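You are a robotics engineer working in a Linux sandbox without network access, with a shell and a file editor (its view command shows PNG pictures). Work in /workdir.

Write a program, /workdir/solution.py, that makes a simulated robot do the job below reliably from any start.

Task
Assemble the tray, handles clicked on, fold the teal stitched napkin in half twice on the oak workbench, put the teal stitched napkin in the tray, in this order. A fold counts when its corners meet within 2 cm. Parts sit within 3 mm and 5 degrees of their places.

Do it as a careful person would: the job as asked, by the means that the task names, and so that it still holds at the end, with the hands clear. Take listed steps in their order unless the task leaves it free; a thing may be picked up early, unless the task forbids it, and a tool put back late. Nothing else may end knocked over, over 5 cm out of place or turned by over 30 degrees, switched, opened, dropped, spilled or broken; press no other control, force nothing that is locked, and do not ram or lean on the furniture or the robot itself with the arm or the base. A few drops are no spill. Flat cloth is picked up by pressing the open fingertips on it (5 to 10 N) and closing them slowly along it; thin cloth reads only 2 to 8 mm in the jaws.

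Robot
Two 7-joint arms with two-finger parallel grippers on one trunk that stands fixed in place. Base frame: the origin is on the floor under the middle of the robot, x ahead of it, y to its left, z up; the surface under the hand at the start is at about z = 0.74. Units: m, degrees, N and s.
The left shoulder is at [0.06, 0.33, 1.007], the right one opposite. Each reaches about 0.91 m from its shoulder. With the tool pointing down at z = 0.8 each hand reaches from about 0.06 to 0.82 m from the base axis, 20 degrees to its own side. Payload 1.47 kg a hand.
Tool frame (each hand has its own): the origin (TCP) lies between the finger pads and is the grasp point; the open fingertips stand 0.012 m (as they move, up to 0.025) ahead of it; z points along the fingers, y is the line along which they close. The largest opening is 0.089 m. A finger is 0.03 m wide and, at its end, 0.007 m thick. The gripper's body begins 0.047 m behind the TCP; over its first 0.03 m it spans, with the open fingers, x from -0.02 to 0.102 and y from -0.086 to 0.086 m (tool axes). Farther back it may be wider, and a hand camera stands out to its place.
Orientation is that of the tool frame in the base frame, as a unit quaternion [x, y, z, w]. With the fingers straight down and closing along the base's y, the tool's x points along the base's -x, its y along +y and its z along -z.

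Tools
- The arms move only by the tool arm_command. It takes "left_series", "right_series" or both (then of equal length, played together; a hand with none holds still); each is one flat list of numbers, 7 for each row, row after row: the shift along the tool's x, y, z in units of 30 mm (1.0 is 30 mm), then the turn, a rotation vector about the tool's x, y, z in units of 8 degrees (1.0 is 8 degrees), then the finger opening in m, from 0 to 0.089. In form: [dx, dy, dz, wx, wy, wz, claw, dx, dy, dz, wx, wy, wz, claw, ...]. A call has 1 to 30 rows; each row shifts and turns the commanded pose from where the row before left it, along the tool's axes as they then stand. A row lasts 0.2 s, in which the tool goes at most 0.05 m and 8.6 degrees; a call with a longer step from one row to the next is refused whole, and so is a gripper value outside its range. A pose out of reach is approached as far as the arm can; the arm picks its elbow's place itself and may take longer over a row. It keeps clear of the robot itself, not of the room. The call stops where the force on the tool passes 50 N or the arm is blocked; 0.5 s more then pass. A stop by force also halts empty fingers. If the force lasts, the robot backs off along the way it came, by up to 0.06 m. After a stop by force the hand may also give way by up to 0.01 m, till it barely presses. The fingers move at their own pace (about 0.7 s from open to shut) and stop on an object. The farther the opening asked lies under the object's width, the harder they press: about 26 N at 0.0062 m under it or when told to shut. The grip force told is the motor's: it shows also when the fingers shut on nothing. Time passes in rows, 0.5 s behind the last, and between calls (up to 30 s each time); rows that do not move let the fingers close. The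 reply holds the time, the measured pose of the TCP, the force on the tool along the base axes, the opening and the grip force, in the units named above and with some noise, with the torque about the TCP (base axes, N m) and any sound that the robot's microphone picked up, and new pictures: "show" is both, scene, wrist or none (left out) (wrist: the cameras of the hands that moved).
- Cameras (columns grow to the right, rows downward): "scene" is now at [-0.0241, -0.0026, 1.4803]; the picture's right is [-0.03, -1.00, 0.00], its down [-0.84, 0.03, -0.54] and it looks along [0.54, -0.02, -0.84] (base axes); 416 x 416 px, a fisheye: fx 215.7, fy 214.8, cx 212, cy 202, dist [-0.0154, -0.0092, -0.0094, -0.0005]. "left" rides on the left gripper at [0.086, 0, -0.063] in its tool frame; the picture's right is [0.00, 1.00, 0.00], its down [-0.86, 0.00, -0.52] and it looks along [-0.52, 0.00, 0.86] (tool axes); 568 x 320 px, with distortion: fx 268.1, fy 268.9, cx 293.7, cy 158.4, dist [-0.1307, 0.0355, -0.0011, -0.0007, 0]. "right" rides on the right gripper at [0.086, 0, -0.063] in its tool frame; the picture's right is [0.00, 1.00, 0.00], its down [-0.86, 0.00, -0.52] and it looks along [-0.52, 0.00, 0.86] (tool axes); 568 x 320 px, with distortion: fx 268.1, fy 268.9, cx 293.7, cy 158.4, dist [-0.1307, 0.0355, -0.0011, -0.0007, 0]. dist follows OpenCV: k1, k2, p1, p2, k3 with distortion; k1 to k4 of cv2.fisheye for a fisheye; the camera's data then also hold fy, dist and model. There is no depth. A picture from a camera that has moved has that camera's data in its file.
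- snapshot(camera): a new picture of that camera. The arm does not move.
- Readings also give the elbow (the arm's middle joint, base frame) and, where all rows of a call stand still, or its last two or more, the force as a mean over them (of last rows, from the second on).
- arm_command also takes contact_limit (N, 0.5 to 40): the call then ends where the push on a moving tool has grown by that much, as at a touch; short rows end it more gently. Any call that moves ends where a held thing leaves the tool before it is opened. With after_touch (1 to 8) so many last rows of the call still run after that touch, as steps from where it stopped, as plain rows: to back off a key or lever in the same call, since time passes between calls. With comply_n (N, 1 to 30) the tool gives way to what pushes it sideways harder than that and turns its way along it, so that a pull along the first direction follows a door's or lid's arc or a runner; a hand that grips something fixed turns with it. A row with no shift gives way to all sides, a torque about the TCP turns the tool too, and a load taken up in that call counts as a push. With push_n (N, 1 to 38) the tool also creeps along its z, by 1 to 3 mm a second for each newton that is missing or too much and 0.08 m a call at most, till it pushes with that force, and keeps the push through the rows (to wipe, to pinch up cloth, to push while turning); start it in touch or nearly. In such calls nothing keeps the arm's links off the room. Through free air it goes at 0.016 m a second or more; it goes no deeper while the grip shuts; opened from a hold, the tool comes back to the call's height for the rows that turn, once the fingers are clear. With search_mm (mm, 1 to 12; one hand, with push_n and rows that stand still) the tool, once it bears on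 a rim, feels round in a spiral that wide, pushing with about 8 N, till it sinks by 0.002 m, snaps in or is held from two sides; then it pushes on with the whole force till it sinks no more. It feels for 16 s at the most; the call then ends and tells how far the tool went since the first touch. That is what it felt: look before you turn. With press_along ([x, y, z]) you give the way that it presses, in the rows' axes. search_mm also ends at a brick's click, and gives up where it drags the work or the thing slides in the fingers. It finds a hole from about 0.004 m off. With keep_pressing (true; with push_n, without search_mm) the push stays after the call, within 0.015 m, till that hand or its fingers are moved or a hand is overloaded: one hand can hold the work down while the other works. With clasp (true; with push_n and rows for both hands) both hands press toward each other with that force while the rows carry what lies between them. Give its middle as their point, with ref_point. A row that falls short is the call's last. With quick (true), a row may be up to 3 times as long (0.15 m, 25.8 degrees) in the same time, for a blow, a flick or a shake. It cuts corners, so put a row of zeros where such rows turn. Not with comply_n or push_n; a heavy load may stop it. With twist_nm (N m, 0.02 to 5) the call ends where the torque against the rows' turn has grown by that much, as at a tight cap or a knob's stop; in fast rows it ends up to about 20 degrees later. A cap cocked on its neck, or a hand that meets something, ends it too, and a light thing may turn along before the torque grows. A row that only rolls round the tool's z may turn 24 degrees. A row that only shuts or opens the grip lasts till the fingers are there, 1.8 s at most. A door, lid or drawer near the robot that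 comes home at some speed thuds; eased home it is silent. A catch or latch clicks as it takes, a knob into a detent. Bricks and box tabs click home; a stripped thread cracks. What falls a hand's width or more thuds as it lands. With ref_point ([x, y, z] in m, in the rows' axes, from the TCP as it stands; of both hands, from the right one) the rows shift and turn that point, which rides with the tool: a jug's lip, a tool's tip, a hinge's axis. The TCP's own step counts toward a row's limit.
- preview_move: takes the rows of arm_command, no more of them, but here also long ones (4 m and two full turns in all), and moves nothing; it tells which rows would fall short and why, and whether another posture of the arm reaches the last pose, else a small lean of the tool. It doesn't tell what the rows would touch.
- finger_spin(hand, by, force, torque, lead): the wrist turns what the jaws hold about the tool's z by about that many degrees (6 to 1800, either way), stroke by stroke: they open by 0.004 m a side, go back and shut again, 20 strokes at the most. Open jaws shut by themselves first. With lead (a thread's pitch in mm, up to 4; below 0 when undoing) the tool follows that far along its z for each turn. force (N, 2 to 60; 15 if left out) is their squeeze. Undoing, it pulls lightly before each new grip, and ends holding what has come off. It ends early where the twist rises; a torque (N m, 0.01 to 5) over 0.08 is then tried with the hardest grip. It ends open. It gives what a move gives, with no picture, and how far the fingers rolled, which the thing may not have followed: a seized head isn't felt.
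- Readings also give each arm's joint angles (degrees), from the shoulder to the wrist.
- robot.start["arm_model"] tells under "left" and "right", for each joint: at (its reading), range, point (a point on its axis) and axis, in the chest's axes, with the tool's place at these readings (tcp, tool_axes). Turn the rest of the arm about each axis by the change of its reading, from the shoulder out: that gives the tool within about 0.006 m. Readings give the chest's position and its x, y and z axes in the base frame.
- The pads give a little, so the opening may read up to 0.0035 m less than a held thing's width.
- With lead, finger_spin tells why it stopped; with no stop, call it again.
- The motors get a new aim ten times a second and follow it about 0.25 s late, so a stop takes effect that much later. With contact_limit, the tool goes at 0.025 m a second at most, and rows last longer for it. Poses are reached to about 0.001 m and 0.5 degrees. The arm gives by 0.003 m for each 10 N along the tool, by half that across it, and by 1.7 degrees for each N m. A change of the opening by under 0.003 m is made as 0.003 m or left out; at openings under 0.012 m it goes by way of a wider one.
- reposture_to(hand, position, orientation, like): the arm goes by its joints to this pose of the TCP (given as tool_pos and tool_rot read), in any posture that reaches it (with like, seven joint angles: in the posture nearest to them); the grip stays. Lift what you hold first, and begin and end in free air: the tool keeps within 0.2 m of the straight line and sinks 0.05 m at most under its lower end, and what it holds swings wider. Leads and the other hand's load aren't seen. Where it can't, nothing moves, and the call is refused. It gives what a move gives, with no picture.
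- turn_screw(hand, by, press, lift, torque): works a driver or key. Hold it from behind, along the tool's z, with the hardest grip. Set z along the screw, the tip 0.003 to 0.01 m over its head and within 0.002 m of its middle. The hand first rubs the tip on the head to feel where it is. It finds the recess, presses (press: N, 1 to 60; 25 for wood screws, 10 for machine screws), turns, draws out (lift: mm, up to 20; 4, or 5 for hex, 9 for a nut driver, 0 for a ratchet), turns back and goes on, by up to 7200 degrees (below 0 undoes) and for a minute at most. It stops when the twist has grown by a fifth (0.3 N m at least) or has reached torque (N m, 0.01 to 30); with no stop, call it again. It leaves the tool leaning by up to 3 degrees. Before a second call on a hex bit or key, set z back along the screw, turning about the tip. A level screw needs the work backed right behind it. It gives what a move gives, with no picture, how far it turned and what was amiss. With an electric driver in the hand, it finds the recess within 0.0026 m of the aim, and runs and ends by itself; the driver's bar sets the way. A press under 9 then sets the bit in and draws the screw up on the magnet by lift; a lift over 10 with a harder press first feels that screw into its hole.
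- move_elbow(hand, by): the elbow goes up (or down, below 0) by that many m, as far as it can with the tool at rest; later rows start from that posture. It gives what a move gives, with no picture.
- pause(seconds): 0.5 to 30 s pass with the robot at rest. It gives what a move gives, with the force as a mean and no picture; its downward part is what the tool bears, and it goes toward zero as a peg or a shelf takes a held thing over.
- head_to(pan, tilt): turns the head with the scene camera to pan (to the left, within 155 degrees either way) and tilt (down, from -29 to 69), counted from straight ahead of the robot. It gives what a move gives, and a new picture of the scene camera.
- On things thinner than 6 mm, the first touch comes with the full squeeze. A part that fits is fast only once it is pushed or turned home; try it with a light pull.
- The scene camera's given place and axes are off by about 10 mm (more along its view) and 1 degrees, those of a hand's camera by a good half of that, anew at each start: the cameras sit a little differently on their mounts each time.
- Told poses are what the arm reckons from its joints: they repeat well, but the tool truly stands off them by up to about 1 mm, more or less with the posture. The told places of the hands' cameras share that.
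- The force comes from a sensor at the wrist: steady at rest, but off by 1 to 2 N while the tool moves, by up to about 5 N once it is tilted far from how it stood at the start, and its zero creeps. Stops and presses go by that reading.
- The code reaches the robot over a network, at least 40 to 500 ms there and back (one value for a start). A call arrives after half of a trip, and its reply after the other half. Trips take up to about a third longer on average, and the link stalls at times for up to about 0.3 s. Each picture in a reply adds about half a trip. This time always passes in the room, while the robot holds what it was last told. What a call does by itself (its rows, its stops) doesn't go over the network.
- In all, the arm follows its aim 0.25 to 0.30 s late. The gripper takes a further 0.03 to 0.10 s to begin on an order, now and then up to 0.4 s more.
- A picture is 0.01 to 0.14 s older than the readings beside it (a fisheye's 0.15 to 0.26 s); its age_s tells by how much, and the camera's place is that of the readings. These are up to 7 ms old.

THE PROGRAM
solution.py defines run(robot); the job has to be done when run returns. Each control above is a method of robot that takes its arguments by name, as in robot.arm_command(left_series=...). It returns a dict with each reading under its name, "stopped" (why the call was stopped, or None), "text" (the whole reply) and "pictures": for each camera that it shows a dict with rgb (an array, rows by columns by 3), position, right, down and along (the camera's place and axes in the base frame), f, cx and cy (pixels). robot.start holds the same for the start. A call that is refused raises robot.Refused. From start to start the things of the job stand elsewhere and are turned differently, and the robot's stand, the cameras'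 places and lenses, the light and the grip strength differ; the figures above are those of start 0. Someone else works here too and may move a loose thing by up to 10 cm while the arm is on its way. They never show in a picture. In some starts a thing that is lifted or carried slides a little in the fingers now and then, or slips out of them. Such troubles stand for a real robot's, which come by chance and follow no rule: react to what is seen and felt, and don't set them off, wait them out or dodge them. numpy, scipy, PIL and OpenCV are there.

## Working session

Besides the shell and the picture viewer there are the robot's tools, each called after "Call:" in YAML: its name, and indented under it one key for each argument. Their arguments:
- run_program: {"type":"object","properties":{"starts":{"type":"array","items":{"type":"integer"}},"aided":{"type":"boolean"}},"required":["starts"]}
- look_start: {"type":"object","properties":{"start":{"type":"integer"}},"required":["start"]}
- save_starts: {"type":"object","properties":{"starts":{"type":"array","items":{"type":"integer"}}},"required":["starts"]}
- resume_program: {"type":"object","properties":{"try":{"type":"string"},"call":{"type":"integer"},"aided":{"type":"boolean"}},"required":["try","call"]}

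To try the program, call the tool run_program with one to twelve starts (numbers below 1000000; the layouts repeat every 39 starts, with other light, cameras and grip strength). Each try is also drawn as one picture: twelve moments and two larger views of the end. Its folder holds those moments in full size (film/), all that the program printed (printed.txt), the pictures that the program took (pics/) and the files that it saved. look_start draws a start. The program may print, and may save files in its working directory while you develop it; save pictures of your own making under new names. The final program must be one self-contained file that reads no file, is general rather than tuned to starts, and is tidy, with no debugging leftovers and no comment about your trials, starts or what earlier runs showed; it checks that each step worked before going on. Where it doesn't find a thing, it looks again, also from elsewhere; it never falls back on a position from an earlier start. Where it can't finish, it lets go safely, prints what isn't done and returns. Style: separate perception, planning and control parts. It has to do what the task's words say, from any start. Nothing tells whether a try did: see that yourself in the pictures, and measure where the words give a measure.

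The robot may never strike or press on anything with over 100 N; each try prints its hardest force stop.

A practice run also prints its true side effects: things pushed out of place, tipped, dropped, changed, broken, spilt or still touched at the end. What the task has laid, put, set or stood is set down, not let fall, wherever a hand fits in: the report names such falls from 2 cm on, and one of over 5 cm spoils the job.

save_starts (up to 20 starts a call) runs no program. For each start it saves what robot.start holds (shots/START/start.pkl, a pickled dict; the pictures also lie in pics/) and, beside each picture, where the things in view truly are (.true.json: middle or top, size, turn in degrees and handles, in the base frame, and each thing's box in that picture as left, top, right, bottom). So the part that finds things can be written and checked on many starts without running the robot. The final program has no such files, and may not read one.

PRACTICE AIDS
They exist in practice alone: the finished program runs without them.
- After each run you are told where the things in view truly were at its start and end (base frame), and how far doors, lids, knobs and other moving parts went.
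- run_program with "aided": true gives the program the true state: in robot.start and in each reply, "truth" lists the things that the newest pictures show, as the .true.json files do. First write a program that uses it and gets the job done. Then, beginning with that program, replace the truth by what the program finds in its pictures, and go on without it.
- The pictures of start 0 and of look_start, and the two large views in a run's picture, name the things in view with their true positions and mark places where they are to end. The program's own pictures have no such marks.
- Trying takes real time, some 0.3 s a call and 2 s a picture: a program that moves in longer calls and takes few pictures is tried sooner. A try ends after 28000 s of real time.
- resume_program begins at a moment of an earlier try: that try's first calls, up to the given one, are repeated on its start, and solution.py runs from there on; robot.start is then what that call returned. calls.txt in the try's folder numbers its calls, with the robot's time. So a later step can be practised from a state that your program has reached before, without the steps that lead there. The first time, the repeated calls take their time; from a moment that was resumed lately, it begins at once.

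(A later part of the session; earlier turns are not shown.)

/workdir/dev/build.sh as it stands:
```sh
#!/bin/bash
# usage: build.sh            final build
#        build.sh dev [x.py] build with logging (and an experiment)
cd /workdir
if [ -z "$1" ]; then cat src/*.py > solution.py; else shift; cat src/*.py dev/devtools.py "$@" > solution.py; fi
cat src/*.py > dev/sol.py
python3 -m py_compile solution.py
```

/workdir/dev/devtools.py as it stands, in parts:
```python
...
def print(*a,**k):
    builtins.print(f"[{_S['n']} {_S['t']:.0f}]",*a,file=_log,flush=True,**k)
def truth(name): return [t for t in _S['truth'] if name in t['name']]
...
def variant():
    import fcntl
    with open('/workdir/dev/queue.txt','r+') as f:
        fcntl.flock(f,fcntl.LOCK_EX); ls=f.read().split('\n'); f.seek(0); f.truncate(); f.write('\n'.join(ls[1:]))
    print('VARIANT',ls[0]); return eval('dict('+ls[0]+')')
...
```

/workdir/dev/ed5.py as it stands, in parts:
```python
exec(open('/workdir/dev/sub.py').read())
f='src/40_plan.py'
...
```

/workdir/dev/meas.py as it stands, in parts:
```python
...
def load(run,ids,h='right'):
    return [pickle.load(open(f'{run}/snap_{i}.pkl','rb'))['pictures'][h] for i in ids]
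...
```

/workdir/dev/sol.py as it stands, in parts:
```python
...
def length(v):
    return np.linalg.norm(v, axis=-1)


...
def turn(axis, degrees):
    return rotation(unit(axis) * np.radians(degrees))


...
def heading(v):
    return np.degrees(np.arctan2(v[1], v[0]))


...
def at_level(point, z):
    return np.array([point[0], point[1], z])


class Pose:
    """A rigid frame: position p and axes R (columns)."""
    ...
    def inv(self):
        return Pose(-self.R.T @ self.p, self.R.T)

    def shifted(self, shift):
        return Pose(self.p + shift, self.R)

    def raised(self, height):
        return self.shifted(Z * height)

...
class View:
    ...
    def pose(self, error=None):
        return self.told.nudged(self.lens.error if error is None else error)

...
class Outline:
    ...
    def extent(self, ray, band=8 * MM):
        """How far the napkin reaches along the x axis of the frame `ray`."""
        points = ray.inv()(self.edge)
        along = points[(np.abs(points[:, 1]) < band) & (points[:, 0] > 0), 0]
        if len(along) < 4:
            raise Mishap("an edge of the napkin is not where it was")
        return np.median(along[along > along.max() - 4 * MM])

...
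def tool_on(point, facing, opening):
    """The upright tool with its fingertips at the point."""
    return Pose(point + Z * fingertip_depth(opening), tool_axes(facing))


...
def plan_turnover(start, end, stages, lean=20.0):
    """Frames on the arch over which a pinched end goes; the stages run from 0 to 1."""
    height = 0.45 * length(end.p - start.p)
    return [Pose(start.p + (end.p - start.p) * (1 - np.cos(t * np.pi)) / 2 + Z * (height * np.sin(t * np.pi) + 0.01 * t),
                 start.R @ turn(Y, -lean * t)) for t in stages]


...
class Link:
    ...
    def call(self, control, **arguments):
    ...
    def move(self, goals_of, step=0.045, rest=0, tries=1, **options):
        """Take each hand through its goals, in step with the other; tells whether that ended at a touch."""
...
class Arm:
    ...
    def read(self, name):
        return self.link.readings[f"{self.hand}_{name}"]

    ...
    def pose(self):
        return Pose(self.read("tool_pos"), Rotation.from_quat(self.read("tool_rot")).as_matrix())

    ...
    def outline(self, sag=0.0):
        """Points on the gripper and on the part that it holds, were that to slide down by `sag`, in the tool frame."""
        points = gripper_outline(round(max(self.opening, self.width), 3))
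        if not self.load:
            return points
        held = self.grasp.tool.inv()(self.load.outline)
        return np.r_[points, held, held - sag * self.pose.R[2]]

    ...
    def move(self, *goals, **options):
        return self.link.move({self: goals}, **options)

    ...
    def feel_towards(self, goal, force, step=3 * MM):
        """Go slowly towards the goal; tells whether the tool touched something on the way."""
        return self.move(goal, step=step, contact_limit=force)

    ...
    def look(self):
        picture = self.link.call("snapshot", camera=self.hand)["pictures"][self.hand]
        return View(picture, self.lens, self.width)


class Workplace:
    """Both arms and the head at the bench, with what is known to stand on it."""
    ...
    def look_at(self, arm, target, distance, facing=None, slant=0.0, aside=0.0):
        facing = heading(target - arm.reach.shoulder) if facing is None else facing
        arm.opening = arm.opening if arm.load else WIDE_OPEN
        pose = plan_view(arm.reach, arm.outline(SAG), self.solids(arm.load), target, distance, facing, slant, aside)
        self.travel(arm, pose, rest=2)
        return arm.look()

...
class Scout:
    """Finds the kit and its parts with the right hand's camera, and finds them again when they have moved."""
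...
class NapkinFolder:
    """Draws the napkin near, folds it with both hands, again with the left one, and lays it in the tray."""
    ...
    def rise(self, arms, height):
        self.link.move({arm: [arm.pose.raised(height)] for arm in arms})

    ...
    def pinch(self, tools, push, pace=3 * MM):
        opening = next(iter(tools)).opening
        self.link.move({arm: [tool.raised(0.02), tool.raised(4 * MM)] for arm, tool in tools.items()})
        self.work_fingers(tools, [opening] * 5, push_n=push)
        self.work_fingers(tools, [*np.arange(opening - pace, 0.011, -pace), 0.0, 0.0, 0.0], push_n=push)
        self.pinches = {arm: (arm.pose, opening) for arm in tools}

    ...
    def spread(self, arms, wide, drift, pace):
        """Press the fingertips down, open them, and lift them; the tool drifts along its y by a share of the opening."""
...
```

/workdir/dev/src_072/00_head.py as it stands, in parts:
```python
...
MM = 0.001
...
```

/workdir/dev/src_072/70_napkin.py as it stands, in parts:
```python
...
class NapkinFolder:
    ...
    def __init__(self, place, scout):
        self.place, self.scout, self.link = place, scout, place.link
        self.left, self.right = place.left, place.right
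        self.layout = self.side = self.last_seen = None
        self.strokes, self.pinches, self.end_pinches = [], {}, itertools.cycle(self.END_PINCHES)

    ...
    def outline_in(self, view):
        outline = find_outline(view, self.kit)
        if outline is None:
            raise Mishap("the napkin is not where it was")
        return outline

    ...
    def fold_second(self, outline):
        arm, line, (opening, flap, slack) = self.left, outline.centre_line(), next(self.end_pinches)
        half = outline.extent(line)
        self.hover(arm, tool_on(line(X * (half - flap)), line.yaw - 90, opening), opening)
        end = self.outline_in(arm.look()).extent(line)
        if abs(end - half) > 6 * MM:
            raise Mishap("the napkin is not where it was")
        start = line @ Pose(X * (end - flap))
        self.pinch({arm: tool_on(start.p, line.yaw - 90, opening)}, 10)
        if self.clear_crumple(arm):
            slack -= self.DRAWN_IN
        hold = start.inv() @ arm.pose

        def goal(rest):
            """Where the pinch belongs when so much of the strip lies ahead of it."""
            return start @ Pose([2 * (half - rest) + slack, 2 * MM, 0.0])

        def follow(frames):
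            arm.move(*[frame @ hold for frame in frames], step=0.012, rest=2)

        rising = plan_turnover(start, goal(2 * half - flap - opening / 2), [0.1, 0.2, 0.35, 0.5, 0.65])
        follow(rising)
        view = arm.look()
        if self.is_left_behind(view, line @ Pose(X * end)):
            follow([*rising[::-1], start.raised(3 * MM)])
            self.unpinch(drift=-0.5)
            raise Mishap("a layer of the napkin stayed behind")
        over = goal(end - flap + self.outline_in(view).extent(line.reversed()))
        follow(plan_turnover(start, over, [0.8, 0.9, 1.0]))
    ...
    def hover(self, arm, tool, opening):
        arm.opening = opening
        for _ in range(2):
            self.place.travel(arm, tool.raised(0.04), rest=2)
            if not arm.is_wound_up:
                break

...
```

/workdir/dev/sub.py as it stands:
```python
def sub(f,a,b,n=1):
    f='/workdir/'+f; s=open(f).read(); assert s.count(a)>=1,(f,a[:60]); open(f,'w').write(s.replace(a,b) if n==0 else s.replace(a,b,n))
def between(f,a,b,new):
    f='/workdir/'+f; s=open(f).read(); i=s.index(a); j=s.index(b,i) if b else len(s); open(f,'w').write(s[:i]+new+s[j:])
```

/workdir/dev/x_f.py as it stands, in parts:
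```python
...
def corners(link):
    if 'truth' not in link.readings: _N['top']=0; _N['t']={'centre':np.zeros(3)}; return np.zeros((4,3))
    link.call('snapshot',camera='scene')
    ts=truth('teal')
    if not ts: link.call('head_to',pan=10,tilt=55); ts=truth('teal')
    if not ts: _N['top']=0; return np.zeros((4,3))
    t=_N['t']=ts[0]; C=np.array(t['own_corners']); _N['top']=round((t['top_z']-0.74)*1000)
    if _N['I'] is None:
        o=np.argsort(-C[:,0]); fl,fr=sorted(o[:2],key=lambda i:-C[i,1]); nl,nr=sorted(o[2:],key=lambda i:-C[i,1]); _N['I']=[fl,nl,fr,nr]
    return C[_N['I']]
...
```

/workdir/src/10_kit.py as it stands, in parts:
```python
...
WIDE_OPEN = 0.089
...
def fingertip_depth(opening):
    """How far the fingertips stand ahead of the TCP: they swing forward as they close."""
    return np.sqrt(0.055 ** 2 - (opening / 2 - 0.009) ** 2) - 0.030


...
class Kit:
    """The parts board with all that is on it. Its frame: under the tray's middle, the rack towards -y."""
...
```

```bash
cd /workdir && for n in 066 067 068 069 070 071; do for d in runs/${n}_start*; do echo -n "$n ${d##*start} "; grep -h TRIAL $d/log.txt | sed 's/.*TRIAL //; s/, /,/g' | awk 'NR==1{printf "%s B%s:",$1,$2} NR>1{printf " %s",$2} END{print ""}'; done; done | awk 'NF>3'; cat dev/devtools.py | head -60
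```

```text
066 1004 a Bw7.1/6.8: w4.1/4.1
066 1007 b Bw7.6/7.1: w6.4/6.0 w5.3/4.8 w4.4/3.9 w6.9/6.4 w5.5/5.3
066 1008 d Bw7.6/6.8:
066 1013 b Bw5.2/4.8: w6.0/4.0 w4.0/4.0 w7.2/6.8 w4.8/4.8 w6.4/6.0
066 1021 d Bw7.6/6.7: w4.3/4.3 w4.0/4.0
066 1030 c Bw4.5/4.5: w4.8/4.8 w4.8/4.5 w6.4/6.1
066 1033 a Bw6.4/6.0: w6.9/6.4 w4.4/4.4 w6.0/4.8 w6.0/4.8 w6.9/6.4
067 1007 0 Bw6.4/4.8: w6.4/6.4 w6.4/6.4
067 1008 0 Bw7.6/4.7: w6.5/6.1 w7.6/7.2
067 1021 0 Bw4.0/4.0: w4.0/4.0 w4.0/4.0
067 1030 0 Bw6.7/4.5: w4.5/3.8 w4.5/3.8
068 1001 {'x': B-34,'y':: 12[[-3,3,7],[0,-7,5],[4,-4,-1],[-4,4,2]]z19 12[[-4,2,5],[0,-7,3],[5,-3,0],[-5,3,1]]z22 16[[-6,-3,3],[-1,-11,4],[5,-4,0],[-5,4,0]]z29 13[[-6,5,1],[-1,1,8],[3,-5,0],[-4,5,-1]]z39
068 1004 {'x': B-34,'y':: 12[[-3,5,5],[-1,-4,5],[3,-4,-1],[-4,4,2]]z19 12[[-2,-1,3],[-2,-7,3],[2,-4,0],[-3,4,-1]]z31 10[[-3,-1,3],[-3,-6,1],[3,-4,0],[-3,4,0]]z37 quartered
068 1007 {'x': B-24,'y':: 13[[-1,4,8],[-2,-5,5],[4,-3,-2],[-4,3,2]]z16 12[[-2,4,6],[-2,-4,5],[3,-4,-1],[-4,4,1]]z16 19[[-1,6,3],[-4,-1,4],[5,-8,2],[-5,8,-2]]z24 21[[-2,9,2],[0,4,8],[6,-8,3],[-6,9,-2]]z30
068 1008 {'x': B-44,'y':: 14[[-2,8,4],[-4,-7,4],[2,-4,-1],[-2,4,1]]z21 14[[-6,8,2],[-3,-6,3],[3,-3,0],[-3,4,0]]z19 12[[-4,2,2],[-3,-9,1],[4,-3,0],[-4,3,0]]z23 16[[-4,1,2],[-4,-7,2],[5,-6,0],[-5,6,0]]z23
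068 1009 {'x': B-44,'y':: 12[[-6,0,5],[1,-8,3],[3,-3,-1],[-3,3,1]]z18 12[[-7,1,4],[-1,-8,4],[3,-4,0],[-3,4,0]]z22 13[[-8,3,2],[-1,-6,4],[3,-4,0],[-3,4,0]]z24 14[[-11,1,0],[-5,-8,1],[2,-4,0],[-2,4,0]]z36
068 1013 {'x': B-24,'y':: 8[[-2,3,5],[-1,-5,3],[1,-2,-1],[-1,2,1]]z17 9[[-1,2,6],[-1,-7,4],[1,-2,-1],[-1,2,1]]z18 10[[-2,2,7],[1,-7,4],[1,-3,-1],[-1,3,1]]z17 10[[-1,2,7],[1,-7,4],[1,-3,-1],[-1,3,2]]z18
068 1021 {'x': B-44,'y':: 15[[-10,1,6],[-3,2,-2],[3,-4,0],[-3,4,0]]z17 23[[-18,-8,3],[-8,-8,-1],[4,-4,-1],[-4,4,1]]z28 16[[-13,-3,1],[-6,-10,1],[3,-4,0],[-3,4,1]]z32 quartered
068 1030 {'x': B-34,'y':: 20[[-3,1,6],[3,-15,1],[4,-3,-1],[-5,3,1]]z22 33[[-5,-16,-1],[-1,-32,0],[7,0,-1],[-8,1,2]]z32 22[[-9,-16,0],[2,-10,2],[7,-1,0],[-7,1,0]]z39 quartered
068 1033 {'x': B-24,'y':: 38[[-10,-25,6],[-5,-32,5],[2,5,1],[-2,-5,0]]z32 35[[-11,-23,5],[-8,-29,4],[3,4,0],[-3,-4,0]]z38 quartered
069 1001 [-34,7,89,6] B10[[3,3,4],[4,-4,1],[3,-3,-1],[-3,3,2]]z16: 18[[3,-5,5],[5,-13,3],[3,4,-3],[-3,-4,2]]z16 18[[3,-5,8],[5,-12,3],[3,5,-2],[-3,-4,2]]z16 38[[4,-18,5],[6,-23,-2],[2,15,1],[-2,-15,-1]]z21 49[[2,-23,2],[5,-28,-2],[2,21,3],[-2,-21,-2]]z38 55[[9,-24,7],[10,-30,3],[-2,24,-1],[2,-24,2]]z23
069 1003 [-34,1,78,6] B16[[1,11,5],[2,-1,1],[3,-4,-1],[-3,4,2]]z15: 101[[-12,-41,4],[-12,-49,1],[6,49,-1],[-7,-49,0]]z25 110[[-16,-43,5],[-14,-55,1],[8,53,-1],[-9,-53,0]]z22 97[[-14,-37,5],[-14,-47,2],[5,48,-2],[-5,-48,1]]z25 109[[-19,-42,7],[-17,-53,2],[7,52,-1],[-7,-52,1]]z22 101[[-16,-42,6],[-13,-52,2],[-3,48,-1],[3,-48,1]]z22 98[[-17,-41,5],[-11,-51,3],[-3,47,-2],[3,-47,2]]z23 104[[-23,-41,6],[-19,-54,2],[1,48,-1],[-1,-48,1]]z22
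069 1004 [-34,2,89,6] B9[[4,3,4],[2,-6,1],[2,-3,-1],[-2,3,1]]z15: 10[[-1,2,5],[-1,-5,3],[3,-3,-1],[-4,3,2]]z22 10[[-1,2,6],[0,-7,3],[4,-3,-1],[-4,3,1]]z23 11[[-3,0,5],[-2,-6,3],[5,-3,-1],[-5,3,0]]z27 13[[-2,-3,7],[2,-10,5],[4,-1,-1],[-4,2,2]]z22 27[[-11,-14,2],[-9,-23,-1],[3,1,0],[-3,-1,-1]]z30 42[[-11,-27,4],[-6,-37,2],[-1,5,-2],[1,-6,1]]z20
069 1007 [-34,2,89,6] B17[[-1,13,4],[-1,5,2],[4,-3,-1],[-4,3,2]]z13: 35[[0,-8,6],[-1,-15,1],[2,18,-1],[-2,-17,0]]z19 40[[-3,-12,2],[-3,-18,1],[3,20,-1],[-3,-20,1]]z34 42[[-2,-8,4],[1,-16,1],[-2,21,-2],[1,-21,2]]z19
069 1008 [-34,7,89,6] B17[[-3,13,3],[-2,4,2],[3,-3,-1],[-3,3,1]]z15: 27[[-1,-5,6],[1,-13,2],[2,13,-2],[-2,-13,2]]z19 27[[0,-6,5],[1,-13,3],[2,13,-2],[-2,-13,2]]z20 27[[0,-5,7],[2,-13,2],[0,13,-3],[0,-13,2]]z18 27[[-1,-4,6],[1,-13,2],[1,13,-3],[-2,-13,2]]z20 27[[0,-5,8],[3,-13,2],[0,13,-3],[0,-13,2]]z17 26[[-1,-5,6],[1,-13,3],[1,13,-2],[-2,-13,2]]z21 27[[0,-5,8],[3,-13,3],[0,13,-3],[0,-13,2]]z17
069 1009 [-34,7,89,6] B21[[-8,16,5],[-4,7,1],[2,-2,-1],[-2,2,2]]z14: 102[[-22,-44,5],[-21,-49,0],[5,49,0],[-5,-49,0]]z26 114[[-28,-47,5],[-24,-58,2],[8,51,0],[-8,-51,0]]z19 106[[-14,-51,5],[-9,-59,3],[-5,47,0],[5,-47,0]]z27 116[[-17,-54,6],[-11,-65,2],[-3,51,0],[3,-51,0]]z20 105[[-17,-52,4],[-12,-60,2],[-3,46,0],[3,-46,0]]z27 115[[-19,-53,4],[-13,-64,1],[-1,49,-1],[1,-49,0]]z20 107[[-18,-51,5],[-14,-60,1],[-2,45,0],[2,-45,0]]z27 115[[-23,-51,6],[-18,-64,1],[2,49,0],[-2,-49,0]]z20
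069 1012 [-34,1,78,6] B16[[-4,11,5],[0,5,2],[2,-2,-1],[-2,2,1]]z15: 16[[-10,9,3],[-6,0,3],[3,3,-3],[-3,-3,3]]z25 18[[-13,7,2],[-7,-2,2],[1,7,-2],[-1,-6,2]]z23 98[[-18,-38,4],[-10,-48,2],[3,49,-1],[-3,-49,1]]z26 114[[-19,-48,6],[-12,-59,2],[-5,55,-1],[5,-56,2]]z23 110[[-23,-44,4],[-15,-54,2],[-2,54,-1],[2,-54,1]]z24 116[[-26,-47,6],[-18,-59,0],[-2,55,0],[2,-55,0]]z23
069 1013 [-34,7,89,6] B18[[-6,12,6],[-4,5,2],[3,-2,-1],[-3,2,1]]z14: 39[[-6,-13,3],[-5,-17,1],[4,19,0],[-4,-19,0]]z27 38[[-7,-7,6],[-2,-17,0],[2,19,-1],[-2,-19,0]]z17 67[[-4,-30,4],[-1,-34,1],[2,33,-2],[-2,-33,1]]z32 71[[6,-34,4],[8,-35,1],[-7,34,-1],[7,-34,0]]z21
069 1021 [-34,2,89,6] B17[[0,12,3],[2,2,2],[4,-4,-1],[-3,3,2]]z15: 27[[-1,-2,7],[3,-14,2],[2,13,-1],[-2,-14,2]]z18 27[[-3,1,6],[3,-13,2],[2,13,-2],[-2,-13,2]]z20 27[[-4,2,6],[3,-14,2],[2,13,-2],[-2,-13,2]]z19 30[[-7,2,7],[4,-16,2],[0,14,-1],[0,-14,2]]z20
069 1027 [-34,1,78,6] B16[[-2,10,4],[-1,-2,2],[3,-3,-1],[-3,4,2]]z16: 33[[-2,-7,7],[-2,-19,2],[3,13,-1],[-3,-13,2]]z20 44[[-5,-12,5],[-1,-26,0],[3,18,2],[-4,-18,-1]]z19 51[[-7,-14,4],[-1,-30,1],[5,21,1],[-5,-21,0]]z20 52[[-7,-16,1],[-2,-30,-2],[4,21,3],[-5,-21,-3]]z21
069 1030 [-34,1,78,6] B15[[-4,8,4],[1,-3,1],[4,-3,-1],[-4,3,1]]z17: 103[[-25,-58,6],[-13,-58,-1],[2,42,-1],[-2,-42,0]]z26 112[[-30,-64,6],[-22,-62,0],[1,43,0],[-1,-42,0]]z22 97[[-17,-68,5],[-10,-64,-3],[-6,28,-3],[6,-28,2]]z22 108[[-20,-77,8],[-14,-73,-1],[-7,30,-1],[7,-30,0]]z20 100[[-17,-72,7],[-13,-66,-1],[-8,26,-2],[8,-26,2]]z20 104[[-23,-74,7],[-18,-68,-1],[-8,28,-2],[8,-28,1]]z19 102[[-16,-78,7],[-12,-70,0],[-10,24,0],[10,-24,0]]z20 105[[-21,-80,10],[-17,-76,1],[-10,24,1],[10,-24,0]]z18
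069 1033 [-34,2,89,6] B16[[-4,11,7],[-4,2,2],[2,-2,-1],[-2,2,1]]z13: 87[[-8,-36,4],[-7,-43,1],[2,44,-1],[-2,-44,0]]z25 93[[-12,-39,5],[-11,-46,2],[2,46,-1],[-2,-47,1]]z22 50[[-9,-18,3],[-8,-26,0],[-4,24,-1],[4,-25,0]]z24 48[[-14,-16,4],[-13,-23,0],[-1,22,-1],[1,-22,0]]z21 51[[-13,-18,3],[-11,-27,0],[-4,24,-1],[4,-25,0]]z23 52[[-16,-17,5],[-13,-27,1],[-3,24,-1],[3,-24,1]]z22 53[[-14,-19,3],[-11,-28,1],[-6,25,-1],[6,-26,1]]z23 49[[-22,-14,4],[-19,-24,1],[-4,22,-1],[4,-22,0]]z22
070 1001 [-34,-9,89,6] B11[[-3,5,4],[-6,1,2],[3,-3,-1],[-3,3,1]]z15: 16[[-6,8,2],[-8,2,0],[4,-5,0],[-4,5,-1]]z20 13[[-7,2,7],[-7,3,1],[3,-4,-1],[-3,4,0]]z36 12[[-7,1,7],[-6,-2,1],[2,-2,0],[-2,2,0]]z35
070 1003 [-34,-6,89,6] B15[[3,1,4],[6,-9,-1],[3,-3,-1],[-3,3,1]]z15: 14[[-4,3,4],[-1,-7,2],[5,-5,-1],[-5,5,0]]z21 12[[-5,2,1],[-1,-7,3],[4,-4,0],[-5,4,-1]]z25 11[[-2,4,1],[1,3,7],[3,-5,0],[-4,5,-1]]z35
070 1004 [-34,-9,89,6] B12[[1,3,4],[4,-8,0],[2,-3,-1],[-2,3,1]]z15: 10[[-6,3,3],[-3,-6,3],[3,-4,0],[-3,4,0]]z34 26[[-5,-19,17],[-1,-9,0],[3,1,0],[-3,-1,0]]z35 27[[-6,-19,17],[-2,-14,0],[3,1,0],[-3,-1,0]]z38
070 1007 [-34,-6,89,6] B11[[2,-2,3],[0,-8,0],[3,-3,-1],[-3,3,1]]z13: 12[[-2,1,5],[-4,-7,2],[4,-4,-1],[-5,4,1]]z18 11[[-4,2,2],[-3,-5,2],[4,-4,0],[-4,4,-1]]z30 13[[-5,-8,2],[-5,-5,1],[2,-4,0],[-2,4,0]]z36
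070 1008 [-34,-9,89,6] B9[[-4,2,4],[-3,-6,0],[3,-2,-1],[-3,3,0]]z13: 24[[-15,-6,2],[-10,-14,3],[1,-8,1],[-1,8,0]]z33 20[[-13,-7,2],[-3,-13,3],[4,-7,1],[-4,7,-1]]z33 31[[-14,-27,-3],[1,-10,-4],[3,-2,-3],[-3,2,2]]z34
070 1009 [-34,-6,89,6] B27[[-7,24,3],[-3,8,1],[2,-2,-1],[-2,2,2]]z13: 24[[-12,18,-1],[-5,1,1],[2,5,-3],[-2,-4,2]]z23 25[[-14,17,-1],[-7,1,2],[2,4,-3],[-2,-4,3]]z21 26[[-15,19,-1],[-8,3,2],[3,4,-3],[-3,-3,4]]z21
070 1012 [-34,-6,89,6] B12[[2,0,4],[4,-8,0],[2,-2,-1],[-2,2,1]]z16: 11[[-3,2,5],[0,-7,2],[4,-4,-1],[-4,4,0]]z22 13[[-8,-4,2],[-6,-10,0],[4,-4,0],[-5,4,0]]z35 12[[-7,-5,3],[-5,-8,1],[4,-1,0],[-4,1,1]]z37
070 1013 [-34,-9,89,6] B14[[2,11,5],[-2,4,2],[2,-3,-1],[-2,3,1]]z14: 55[[-2,-21,0],[-5,-27,-1],[4,27,1],[-4,-26,-2]]z29 14[[-1,1,6],[-3,-4,1],[2,7,0],[-2,-6,0]]z38 13[[-2,2,9],[-3,-5,2],[2,6,-1],[-2,-6,1]]z40
070 1021 [-34,-13,89,6] B13[[3,9,3],[6,0,1],[2,-3,-1],[-2,3,2]]z17: 9[[2,3,3],[6,-3,1],[1,-3,0],[-1,3,0]]z19 17[[3,-11,2],[4,-14,0],[2,3,0],[-2,-3,0]]z32 30[[0,-22,2],[1,-20,0],[4,8,0],[-4,-8,0]]z34
070 1027 [-34,-13,89,6] B17[[-3,8,4],[4,-7,0],[4,-4,-1],[-4,4,1]]z16: 16[[-6,7,4],[3,-5,0],[4,-4,-1],[-4,4,0]]z35 48[[-16,-32,2],[4,-10,-1],[8,10,1],[-8,-10,-1]]z33 18[[-2,-2,2],[13,-9,-1],[3,1,-1],[-3,-1,0]]z37
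070 1030 [-34,-13,89,6] B10[[-3,3,4],[1,-6,1],[2,-2,-1],[-2,3,0]]z14: 17[[-5,-5,1],[-3,-16,-1],[4,-1,-1],[-4,1,0]]z25 23[[-5,-15,15],[3,-1,-2],[3,0,-1],[-3,0,0]]z34 20[[-7,-8,15],[-1,-1,-1],[3,1,-1],[-3,-1,0]]z37
070 1033 [-34,-13,89,6] B13[[0,-2,3],[10,-5,0],[1,-2,-1],[-1,2,1]]z21: 12[[-2,4,1],[8,-3,1],[1,-2,0],[-1,2,1]]z24 9[[-1,2,3],[6,-1,1],[1,-4,0],[-1,4,0]]z35 8[[0,3,3],[6,1,1],[1,-4,0],[-1,4,0]]z36
071 1001 [0,0,45,89,6,0,0] B14[[2,11,4],[2,5,2],[3,-2,-1],[-3,2,2]]z15: 19[[1,16,2],[1,8,1],[2,-3,-1],[-3,3,1]]z17 24[[0,15,12],[-1,11,4],[1,-5,-1],[-1,5,1]]z27 21[[2,11,15],[2,7,4],[-2,-3,0],[2,3,1]]z32
071 1003 [0,0,45,89,6,0,0] B12[[5,2,4],[5,-6,0],[4,-3,-1],[-4,3,1]]z14: 10[[3,0,5],[3,-9,0],[-1,0,0],[1,0,0]]z21 14[[0,-1,10],[5,-7,-1],[-1,-1,-1],[1,1,0]]z29 10[[-4,6,1],[-1,-4,0],[-1,-1,-1],[1,2,0]]z32
071 1004 [-10,-10,45,89,6,5,0] B16[[-12,0,4],[-9,-12,0],[3,-3,0],[-3,3,0]]z13: 14[[-11,0,4],[-7,-12,1],[-1,0,0],[1,0,1]]z17 14[[-11,-2,-1],[-4,-13,-2],[-2,1,-2],[2,-1,2]]z22 17[[-14,1,-2],[-4,-13,-2],[-2,-1,-2],[2,1,2]]z31
071 1007 [-19,-19,45,89,6,10,0] B11[[5,-3,3],[2,-8,0],[2,-2,-1],[-2,2,1]]z14: 16[[-2,2,10],[-3,-8,6],[1,1,-6],[-1,-1,6]]z24 15[[-4,-1,11],[-2,-7,0],[-6,2,0],[6,-2,0]]z30 16[[-4,-3,10],[-2,-9,1],[-8,3,0],[8,-3,0]]z31
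071 1008 [-10,-10,45,89,6,5,0] B25[[-12,17,3],[-8,4,2],[2,-3,-1],[-2,3,0]]z14: 16[[-6,13,4],[-3,2,1],[-3,0,-1],[3,0,2]]z21 21[[-14,10,9],[-7,0,2],[-3,0,-2],[3,0,2]]z31 23[[-16,11,8],[-9,-1,4],[-3,-1,-1],[3,1,2]]z31
071 1009 [-19,-19,45,89,6,10,0] B11[[3,-1,4],[3,-7,0],[3,-3,-1],[-3,3,1]]z15: 14[[-2,4,8],[-3,-6,0],[1,-3,-4],[-1,3,3]]z21 17[[-6,4,10],[0,-8,4],[0,-1,-5],[0,1,5]]z32
071 1012 [0,0,45,89,6,0,0] B12[[-3,8,4],[-3,1,2],[2,-2,-1],[-2,3,1]]z14: 23[[-9,14,4],[-6,3,2],[4,-4,0],[-4,4,0]]z25 23[[-6,12,9],[-5,4,1],[3,-7,-1],[-3,7,1]]z23 20[[-9,7,12],[-5,2,-1],[2,-5,-1],[-2,5,0]]z34
071 1013 [0,0,45,89,6,0,0] B14[[-8,4,4],[1,-6,1],[0,-3,-1],[0,3,1]]z16: 15[[-10,6,1],[-1,-6,0],[-1,-2,-1],[1,2,0]]z21 16[[-10,6,2],[-2,-4,0],[2,-5,0],[-2,5,0]]z20 16[[-12,6,0],[-5,-3,-1],[-3,-2,-1],[3,2,0]]z21
071 1021 [-10,-10,45,89,6,5,0] B7[[0,3,5],[-1,-3,2],[-1,0,-1],[1,0,1]]z14: 17[[-7,11,4],[-6,3,2],[2,-3,0],[-2,3,0]]z22 18[[-6,9,5],[-6,2,-1],[3,-6,-1],[-4,6,0]]z18 14[[-7,9,7],[-5,1,0],[-2,-2,-1],[2,2,1]]z24
071 1027 [-19,-19,45,89,6,10,0] B21[[-4,10,4],[1,-8,-1],[7,-7,-1],[-7,6,1]]z14: 23[[-8,12,2],[2,-6,-1],[8,-5,-1],[-8,6,0]]z20
071 1030 [-19,-19,45,89,6,10,0] B13[[2,-2,8],[1,-11,-1],[2,-2,-1],[-2,2,1]]z14: 31[[-12,4,26],[-11,-7,18],[-2,1,-3],[2,-1,3]]z32 33[[-22,6,22],[-21,-5,18],[-2,-1,-3],[2,1,4]]z30 34[[-23,6,22],[-21,-6,20],[-4,-2,-2],[4,2,2]]z31
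071 1033 [-10,-10,45,89,6,5,0] B12[[-4,6,3],[-4,0,2],[3,-3,-1],[-3,3,1]]z14: 9[[-5,5,2],[-4,-2,0],[-1,-2,-1],[1,2,0]]z15 9[[-5,6,2],[-2,-3,0],[-2,-1,-1],[2,1,1]]z22 14[[-11,6,5],[-5,-4,-1],[0,-1,-2],[0,1,1]]z29

# ---- development only ----
import sys, builtins, pickle, time, os, json, traceback, functools
_log=open('log.txt','w'); _S={'n':0,'t':0.0,'truth':[],'meta':{}}
def print(*a,**k):
    builtins.print(f"[{_S['n']} {_S['t']:.0f}]",*a,file=_log,flush=True,**k)
def truth(name): return [t for t in _S['truth'] if name in t['name']]
def mm(v): return np.round(np.asarray(v)*1000,1).tolist()
def fp(p): return None if p is None else f"{mm(p.p)} yaw {p.yaw:.1f} tilt {p.tilt:.1f}"
def mm6(p): return f"{mm(p.p)} {np.degrees(rotation_vector(p.R)).round(2).tolist()}"
def variant():
    import fcntl
    with open('/workdir/dev/queue.txt','r+') as f:
        fcntl.flock(f,fcntl.LOCK_EX); ls=f.read().split('\n'); f.seek(0); f.truncate(); f.write('\n'.join(ls[1:]))
    print('VARIANT',ls[0]); return eval('dict('+ls[0]+')')
_known=('stopped','text','clock','pictures','truth','chest position','chest axes','head pan, tilt','arm_model')
class Recorder:
    def __init__(s,robot):
        s.r=robot; s.Refused=robot.Refused; s.start=dict(robot.start)
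        if 'arm_model' not in s.start: s.start['arm_model']=pickle.load(open('/workdir/shots/0/start.pkl','rb'))['arm_model']
        _S['truth']=s.start.get('truth',[]); s.meta=open('meta.jsonl','w')
    def __getattr__(s,name):
        def f(**k):
            _S['n']+=1
            try: r=getattr(s.r,name)(**k)
            except s.Refused as e: print('REFUSED',name,e); raise
            _S['t']=r.get('clock',_S['t'])
            if r.get('pictures'): _S['truth']=r.get('truth',[])
            odd={q:v for q,v in r.items() if q not in _known and not q.startswith(('left_','right_')) and 'joints allow' not in q and q!='taken' and not q.startswith(('stopped in','stops so'))}
            opts={q:v for q,v in k.items() if not q.endswith('series') and q not in('press_along','like','orientation')}
            hands=[h for h in('left','right') if h+'_series' in k or k.get('hand')==h]
            if name!='snapshot': print('  .',name[:5],opts or '',*[f"{h[0]}{mm(r[h+'_tool_pos'])} F{r[h+'_force']} w{r[h+'_grip_width']*1000:.1f} J{np.round(r[h+'_joint angles']).astype(int).tolist()}".replace(', ',',') for h in hands],(r['stopped'] or '')[:90])
            if odd: print('ODD',odd,opts)
            s.meta.write(json.dumps(dict(n=_S['n'],name=name,t=_S['t'],w={h:r.get(h+'_grip_width') for h in('left','right')},truth=r.get('truth') if r.get('pictures') else None))+'\n'); s.meta.flush()
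            return r
        return f
def trace(owner,name,after=None,before=None):
    g=globals(); fn=g[name] if owner is None else getattr(owner,name)
    @functools.wraps(fn)
    def w(*a,**k):
        b=before and before(*a,**k)
        if b: print('>',name,b)
        t=time.process_time(); r=fn(*a,**k)
        if after:
            try: print('<',name,after(r,*a,**k),f'({time.process_time()-t:.1f}s)')
            except Exception: print('trace error',traceback.format_exc()[-300:])
        return r
    if owner is None: g[name]=w
    else: setattr(owner,name,w)
def near_truth(name,p):
    ts=truth(name)
    if not ts: return 'no truth'
    t=min(ts,key=lambda t:length(np.array(t['centre'])-p)); return f"err {mm(p-np.array(t['centre']))} true yaw {t['yaw']} tilt {t['tilt']}"
def keep_state(place,tag):
    pickle.dump(dict(kit=place.kit and (place.kit.pose.p,place.kit.pose.R,[(q.kind,q.pose.p,q.pose.R,q.fitted) for q in place.kit.parts]),lens={a:(l.error,l.bench_colour) for a,l in(('left',place.left.lens),('right',place.right.lens),('scene',place.head_lens))}),open(f'state_{tag}.pkl','wb'))
trace(None,'calibrate',lambda r,v,kit,d:f"{mm(v[0].lens.error[:3])} {np.degrees(v[0].lens.error[3:]).round(2)} share {r[1]:.2f} {near_truth('napkin tray',r[0](Z*0.010))} yaw {r[0].yaw:.2f}")
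trace(None,'fit_tray',lambda r,v,kit,*a,**k:f"share {r[1]:.2f} d {mm(r[0].p-kit.pose.p)} {r[0].yaw:.2f} {near_truth('napkin tray',r[0](Z*0.010))}")
trace(None,'fit_standing_side',lambda r,v,side,*a,**k:f"share {r[1]:.2f} {fp(r[0])} {near_truth(side.kind.split()[0],r[0](Z*(0.017 if 'plain' in side.kind else 0.021)))}")
trace(None,'find_side',lambda r,v,side,*a,**k:f"score {r[1]:.2f} {fp(r[0])} {near_truth(side.kind.split()[0],r[0](Z*(0.017 if 'plain' in side.kind else 0.021)))}")
trace(None,'find_handle',lambda r,*a,**k:r and f"{fp(r)} {near_truth('handle',r(Z*0.018))}")
```

```bash
cd /workdir && sed -n 60,200p dev/devtools.py; python3 - <<'E'
exec(open('dev/sub.py').read())
f='src/70_napkin.py'
sub(f,"""        half = outline.extent(line)
        self.hover(arm, tool_on(line(X * (half - flap)), line.yaw - 90, opening), opening)
        end = self.outline_in(arm.look()).extent(line)
        if abs(end - half) > 6 * MM:""","""        shown = outline.extent(line)
        half = self.half = max(self.half, shown)  # an end that was let go again may lie in waves
        self.hover(arm, tool_on(line(X * (shown - flap)), line.yaw - 90, opening), opening)
        end = self.outline_in(arm.look()).extent(line)
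        if abs(end - shown) > 6 * MM:""")
sub(f,"rising = plan_turnover(start, goal(2 * half - flap - opening / 2),","rising = plan_turnover(start, goal(2 * shown - flap - opening / 2),")
sub(f,"        self.strokes, self.pinches, self.end_pinches = [], {}, itertools.cycle(self.END_PINCHES)","        self.half, self.strokes, self.pinches, self.end_pinches = 0.0, [], {}, itertools.cycle(self.END_PINCHES)")
E
grep -n "tool_axes" -A6 src/00_head.py | head -30
```

```text
trace(None,'find_handle',lambda r,*a,**k:r and f"{fp(r)} {near_truth('handle',r(Z*0.018))}")
_fh=fit_handle
def fit_handle(patches,guess,*doubt):
    r=_fh(patches,guess,*doubt)
    if sys._getframe(1).f_code.co_name!='<genexpr>': print('< fit_handle',f"cost {r[2]:.0f} share {r[1]:.2f} d {mm6(guess.inv()@r[0])} {near_truth('handle',r[0](Z*0.018))}")
    return r
trace(None,'plan_fitting',lambda r,reach,part,*a:r and f"{part.kind} tip {mm(r[0].tool(Z*0.0245))} lean {angle_between(r[0].tool.R[:,2],-Z):.0f} tilt {r[1].tilt:.0f} spare {reach.spare(r[1]@r[0].tool)*1000:.0f} roll {reach.roll(part.pose@r[0].tool):.0f} {reach.roll(r[1]@r[0].tool):.0f} goal {mm((r[1]@r[0].tool).p)}")
trace(None,'plan_loose_grasp',lambda r,reach,part,*a:r and f"{r[1]} w {mm(r[0].width)} op {mm(r[0].opening)} tip {mm(r[0].tool(Z*fingertip_depth(r[0].width)))} z {r[0].tool.R[:,2].round(2)} roll {reach.roll(part.pose@r[0].tool):.0f}")
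trace(TrayBuilder,'stand_aside',lambda r,s,p:f'{r} {p.kind}')
trace(None,'plan_push',lambda r,*a:f"{mm(r[0].p)} {r[0].R[:,2].round(2)} {mm(r[1])}")
trace(None,'plan_spot',lambda r,*a:mm(r))
trace(TrayBuilder,'is_home',lambda r,s,p:f"{r} {p.kind} {fp((s.kit.pose@p.place).inv()@p.pose)}")
trace(TrayBuilder,'reseat',lambda r,s,p,*a:p.kind)
trace(TrayBuilder,'sound',lambda r,s,p:f"{mm(s.arm.pose.p[2]-_S['z0']-0.007)}",lambda s,p:_S.update(z0=(p@s.arm.grasp.tool).p[2]))
for _n in('lower','thread'): trace(TrayBuilder,_n,lambda r,s,p,h:f"off {mm(p.pose.p-h.p)} tq {np.round(s.arm.read('ft_torque'),2).tolist()}",lambda s,p,h:f"{mm(p.pose.p-h.p)} rot {np.degrees(rotation_vector(p.pose.R@h.R.T)).round(2)}")
trace(None,'plan_entry',lambda r,k,g:f"{mm(r.p-g.p)} {wrap(r.yaw-g.yaw):.2f}")
_ss=shows_side
def shows_side(views,side,kit):
    print('shows_side',side.kind,round(SIDE_TOPS[side.kind].fit(views, side.pose, (1, 1, 1, 0.01, 0.5, 0.5), lambda _: kit.uprights(), (3, 2))[1],2)); return _ss(views,side,kit)
trace(TrayBuilder,'slide_in',lambda r,s,w,*k:f"{r} {'slot' if k else 'rim'} {w.round(1)}")
TrayBuilder.ATTEMPTS=4
trace(TrayBuilder,'survey',lambda r,s:keep_state(s.place,'survey'))
trace(TrayBuilder,'fit_sides',lambda r,s:keep_state(s.place,'sides'))
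trace(TrayBuilder,'fit_handles',lambda r,s:keep_state(s.place,'handles'))
_run=run
def run(robot):
    try: (globals().get('experiment') or _run)(Recorder(robot))
    except Exception: print('CRASH',traceback.format_exc())
    print('END')
116:def tool_axes(facing, pitch=0.0):
117-    """Fingers down, the camera's side towards `facing`; pitch swings the fingertips that way."""
118-    return turn(Z, facing) @ np.diag([1.0, -1.0, -1.0]) @ turn(Y, pitch)
119-
120-
121-class Box:
122-    """A solid block between two corners (mm) of a frame."""
```

```bash
cd /workdir && cat > dev/x_g.py <<'E'
def imm(v): return np.round(np.asarray(v)*1000).astype(int).tolist()
def experiment(robot):
    v=dict(x=-36,y=-5,back=8,op=89,f=6,side=0,h=30,low=5,drift=0.0,pace=4,roll=0,shake=0,sf=5); v.update(variant()); op=v['op']*MM
    place=Workplace(robot); link=place.link; N=NapkinFolder(place,Scout(place)); N.STROKE=v['sf']
    arm=min((place.left,place.right),key=lambda a:a.pose.p[2])
    def C():
        link.call('snapshot',camera='scene'); ts=truth('teal')
        if not ts: link.call('snapshot',camera=arm.hand); ts=truth('teal')
        return np.array(ts[0]['own_corners']) if ts else np.zeros((4,3))
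    def show(tag):
        c=C(); tip=Pose(arm.pose(Z*fingertip_depth(arm.width)),turn(Z,heading(arm.pose.R[:,0])))
        print('TRIAL',tag,f"w{arm.width*1000:.1f} s{1000*max(length(a-b) for a in c for b in c):.0f}",str(imm(tip.inv()(c[order]))).replace(' ',''))
    order=np.argsort(-C()[:,2]); t=[q for q in _S['truth'] if q['name']=='tray'][0]
    kit=place.kit=Kit(Pose([*t['centre'][:2],0.74]))
    for s in kit.sides: s.pose=kit.pose@s.place
    sq=Pose(arm.pose.raised(-0.04)(Z*fingertip_depth(WIDE_OPEN)),turn(Z,heading(arm.pose.R[:,0])))@Pose([0.036,0.005,-0.0025])
    take=tool_on(sq([v['x']*MM,v['y']*MM,2.5*MM]),sq.yaw,op); give=kit.pose.raised(Kit.FLOOR+1.5*MM)@sq.inv()@take
    N.hover(arm,take,op); print('TRIAL',{k:v[k] for k in v}); show('hover')
    N.pinch({arm:take},v['f'],4*MM); show('pinch')
    give=give.raised(arm.pose.p[2]-take.p[2]); off=np.array([-v['back'],-v['side'],0])*MM; over=give.shifted(off).raised(0.145)
    arm.move(Pose(at_level(arm.pose.p,over.p[2]),arm.pose.R),over,step=0.02,rest=3); show('over ')
    arm.move(give.shifted(off).raised(0.06),step=0.012)
    if v['side']: arm.move(give.shifted(off*[v['h']/60,1,1]).raised(v['h']*MM),step=0.008); show('high ')
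    arm.feel_towards(give.raised(v['low']*MM),5,5*MM); show('down ')
    pinches,N.pinches=N.pinches,{}
    N.spread(pinches,WIDE_OPEN,v['drift'],v['pace']*MM); N.rise([arm],0.06); show('end  ')
    place.look_at(arm,kit.pose(Z*0.014),0.22,0)
E
dev/build.sh dev dev/x_g.py; printf 'side=0\nside=20\n' > dev/queue.txt; grep -n "30[3-7] " runs/073_start2006/calls.txt | head; tail -32 runs/073_start2005/calls.txt | head -8; python3 -c "
import json;print([ (t['name'],list(t)) for t in json.load(open('/workdir/shots/0/pics/000_scene.true.json')) if 'tray' in t['name']][-3:])"
```

```text
303:303 520.1 s snapshot
304:304 521.0 s arm_command
305:305 522.8 s arm_command
306:306 522.9 s snapshot
307:307 523.9 s arm_command
330 587.2 s snapshot
331 589.9 s arm_command
332 593.1 s arm_command
333 593.2 s snapshot
334 596.1 s arm_command
335 599.9 s arm_command
336 600.0 s snapshot
337 601.2 s arm_command
Traceback (most recent call last):
  File "<string>", line 2, in <module>
    import json;print([ (t['name'],list(t)) for t in json.load(open('/workdir/shots/0/pics/000_scene.true.json')) if 'tray' in t['name']][-3:])
                                                                                                                               ~^^^^^^^^
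TypeError: string indices must be integers, not 'str'
```

```bash
cd /workdir && python3 - <<'E'
exec(open('dev/sub.py').read())
sub('dev/x_g.py',"; t=[q for q in _S['truth'] if q['name']=='tray'][0]","")
sub('dev/x_g.py',"Pose([*t['centre'][:2],0.74])","Pose([*v['t'],0.74])")
E
dev/build.sh dev dev/x_g.py; printf 'side=0,t=(0.6395,0.027)\nside=20,t=(0.6395,0.027)\n' > dev/queue.txt
```

```text
(no output)
```

Call:
resume_program:
  try: "073_start2006"
  call: 306
  aided: true

```text
start 2006: the program ran to its end; ended at 563 s after 19 calls; force stops 0; side effects: none; picture: runs/074_start2006/film.png
truly, at the start (base frame, m): notched tray side middle [0.638, -0.12, 0.767], turned 0.0 degrees; plain tray side middle [0.638, -0.166, 0.763], turned 0.0 degrees; notched tray side middle [0.638, -0.212, 0.767], turned 0.0 degrees; plain tray side middle [0.638, -0.258, 0.763], turned 0.0 degrees; brass handle middle [0.724, -0.347, 0.75], turned -95.0 degrees; brass handle middle [0.549, -0.373, 0.748], turned -100.0 degrees; teal stitched napkin middle [0.645, 0.323, 0.741], its own corners [[0.758, 0.183, 0.741], [0.786, 0.426, 0.742], [0.54, 0.457, 0.741], [0.513, 0.214, 0.743]], 100% lying open; oak workbench top [0.648, -0.29, 0.74], turned -90.0 degrees; tray top [0.638, 0.025, 0.754], turned -90.0 degrees; tray parts board middle [0.638, -0.11, 0.751], turned -90.0 degrees; napkin tray middle [0.638, 0.025, 0.75], turned -90.0 degrees
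truly, at the end (base frame, m): notched tray side middle [0.64, 0.111, 0.771], turned 0.0 degrees; plain tray side middle [0.723, 0.027, 0.767], turned 90.0 degrees; notched tray side middle [0.64, -0.056, 0.771], turned 0.0 degrees; plain tray side middle [0.556, 0.028, 0.767], turned 90.0 degrees; brass handle middle [0.641, -0.05, 0.798], turned 180.0 degrees; brass handle middle [0.64, 0.111, 0.792], turned 180.0 degrees; teal stitched napkin middle [0.628, 0.048, 0.766], its own corners [[0.571, 0.049, 0.761], [0.569, 0.05, 0.766], [0.571, 0.05, 0.768], [0.591, 0.042, 0.759]], 17% lying open; oak workbench top [0.648, -0.29, 0.74], turned -90.0 degrees; tray top [0.639, 0.027, 0.754], turned -90.0 degrees; napkin tray middle [0.639, 0.027, 0.75], turned -90.0 degrees; tray parts board middle [0.639, -0.109, 0.751], turned -90.0 degrees
```

Call:
resume_program:
  try: "073_start2006"
  call: 306
  aided: true

```text
start 2006: the program ran to its end; ended at 570 s after 21 calls; force stops 0; side effects: none; picture: runs/075_start2006/film.png
truly, at the start (base frame, m): notched tray side middle [0.638, -0.12, 0.767], turned 0.0 degrees; plain tray side middle [0.638, -0.166, 0.763], turned 0.0 degrees; notched tray side middle [0.638, -0.212, 0.767], turned 0.0 degrees; plain tray side middle [0.638, -0.258, 0.763], turned 0.0 degrees; brass handle middle [0.724, -0.347, 0.75], turned -95.0 degrees; brass handle middle [0.549, -0.373, 0.748], turned -100.0 degrees; teal stitched napkin middle [0.645, 0.323, 0.741], its own corners [[0.758, 0.183, 0.741], [0.786, 0.426, 0.742], [0.54, 0.457, 0.741], [0.513, 0.214, 0.743]], 100% lying open; oak workbench top [0.648, -0.29, 0.74], turned -90.0 degrees; tray top [0.638, 0.025, 0.754], turned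 -90.0 degrees; tray parts board middle [0.638, -0.11, 0.751], turned -90.0 degrees; napkin tray middle [0.638, 0.025, 0.75], turned -90.0 degrees
truly, at the end (base frame, m): notched tray side middle [0.64, 0.11, 0.771], turned 0.0 degrees; plain tray side middle [0.723, 0.027, 0.767], turned 90.0 degrees; notched tray side middle [0.64, -0.056, 0.771], turned 0.0 degrees; plain tray side middle [0.556, 0.028, 0.767], turned 90.0 degrees; brass handle middle [0.641, -0.05, 0.798], turned 180.0 degrees; brass handle middle [0.64, 0.11, 0.792], turned 180.0 degrees; teal stitched napkin middle [0.625, -0.011, 0.766], its own corners [[0.572, -0.012, 0.765], [0.566, -0.005, 0.769], [0.572, -0.004, 0.768], [0.59, -0.015, 0.766]], 14% lying open; oak workbench top [0.648, -0.29, 0.74], turned -90.0 degrees; tray top [0.639, 0.027, 0.754], turned -90.0 degrees; napkin tray middle [0.639, 0.027, 0.75], turned -90.0 degrees; tray parts board middle [0.639, -0.109, 0.751], turned -90.0 degrees
```

```bash
cd /workdir; ls -d runs/07[4-9]*; grep -h -E 'TRIAL|CRASH|Error' runs/07[45]_*/log.txt | cut -c1-200
```

```text
runs/074_start2006
runs/075_start2006
[2 524] TRIAL {'x': -36, 'y': -5, 'back': 8, 'op': 89, 'f': 6, 'side': 0, 'h': 30, 'low': 5, 'drift': 0.0, 'pace': 4, 'roll': 0, 'shake': 0, 'sf': 5, 't': (0.6395, 0.027)}
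[3 524] TRIAL hover w88.9 s22 [[-25,-27,-39],[-6,-36,-40],[-24,-23,-42],[-25,-30,-43]]
[7 541] TRIAL pinch w4.6 s22 [[-23,-1,10],[-3,-1,0],[-22,0,11],[-22,-1,3]]
[9 547] TRIAL over  w3.8 s22 [[-23,-2,10],[-3,-1,0],[-22,-1,11],[-22,-1,3]]
[12 552] TRIAL down  w3.8 s22 [[-23,-2,10],[-3,-1,0],[-22,-1,11],[-22,-1,3]]
[17 561] TRIAL end   w88.9 s24 [[-34,28,-77],[-12,20,-84],[-32,28,-75],[-32,27,-82]]
[2 524] TRIAL {'x': -36, 'y': -5, 'back': 8, 'op': 89, 'f': 6, 'side': 20, 'h': 30, 'low': 5, 'drift': 0.0, 'pace': 4, 'roll': 0, 'shake': 0, 'sf': 5, 't': (0.6395, 0.027)}
[3 524] TRIAL hover w88.9 s22 [[-25,-27,-39],[-6,-36,-40],[-24,-23,-42],[-25,-30,-43]]
[7 546] TRIAL pinch w8.0 s22 [[-25,-4,11],[-5,-3,2],[-22,-2,13],[-24,-3,5]]
[9 552] TRIAL over  w7.7 s21 [[-25,-4,11],[-6,-3,2],[-22,-2,12],[-25,-1,5]]
[12 556] TRIAL high  w7.7 s21 [[-24,-4,12],[-5,-3,3],[-21,-2,13],[-24,-1,6]]
[14 559] TRIAL down  w7.7 s21 [[-24,-3,12],[-5,-2,2],[-21,-2,13],[-24,-1,6]]
[19 568] TRIAL end   w88.9 s26 [[-36,-27,-77],[-12,-37,-80],[-30,-26,-78],[-30,-34,-81]]
```

```bash
cd /workdir && grep -n "take = tool_on" dev/src_064/45_cloth_plan.py dev/final_061.py && cat > /tmp/m.py <<'E'
import glob,re,json,ast,sys
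import numpy as np
rows=[]
for d in sorted(glob.glob('/workdir/runs/06[45689]_start*')+glob.glob('/workdir/runs/070_start*')):
    L=open(d+'/log.txt').read().split('\n'); M=[json.loads(l) for l in open(d+'/meta.jsonl')]
    def corners(n,way=-1):
        for m in (M[:n][::-1] if way<0 else M[n:]):
            ts=[t for t in (m['truth'] or []) if 'teal' in t['name']]
            if ts: return np.array(ts[0]['own_corners'])*1000,m['n']
    r2=[i for i,l in enumerate(L) if 'RESULT2' in l]
    if not r2: continue
    # first carry pinch: push_n 6
    P=[i for i,l in enumerate(L) if i>r2[0] and "'push_n': 6" in l]
    if len(P)<2: continue
    l=L[P[1]]; n=int(l[1:].split()[0]); m=re.search(r'[lr]\[([-\d.,]+)\] F\S+ w([\d.]+)',l); p=np.array(eval(m.group(1))); w=float(m.group(2))
    O=[re.search(r'\] O \[(-?\d+), (-?\d+)\] (\S+) \[(\d+), (\d+)\]',q) for q in L[:P[0]]]; o=[list(map(float,q.groups())) for q in O if q][-1]
    c,_=corners(n); e,_=corners(n,1)
    a=np.radians(o[2]); R=np.array([[np.cos(a),np.sin(a)],[-np.sin(a),np.cos(a)]])
    k=np.argsort(c[:,2]); rel=(c[k,:2]-p[:2])@R.T; pin=(p[:2]-o[:2])@R.T
    sp=lambda C:max(np.linalg.norm(a-b) for a in C for b in C)
    ch=(e[k]-e[k].mean(0)-c[k]+c[k].mean(0))[:,1]; ch-=np.median(ch[1:])
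    rows.append((-rel[0,1]-44.5,f"{d[14:17]} {d[-4:]} W{o[4]:.0f} pin{pin.round().astype(int).tolist()} margins{(-rel[:,1]-44.5).round().astype(int).tolist()} x{rel[:,0].round().astype(int).tolist()} w{w} B{sp(c):.0f} T{sp(e):.0f} dy{ch.round().astype(int).tolist()}".replace(', ',',')))
for r in sorted(rows): print(r[1])
E
python3 /tmp/m.py
```

```text
dev/src_064/45_cloth_plan.py:57:    take = tool_on(square.frame([-8 * MM, -4 * MM, 2.5 * MM]), square.frame.yaw, WIDE_OPEN)
dev/final_061.py:1307:    take = tool_on(square.frame([-8 * MM, -4 * MM, 2.5 * MM]), square.frame.yaw, WIDE_OPEN)Traceback (most recent call last):
  File "/tmp/m.py", line 17, in <module>
    c,_=corners(n); e,_=corners(n,1)
                    ^^^
TypeError: cannot unpack non-iterable NoneType object
```

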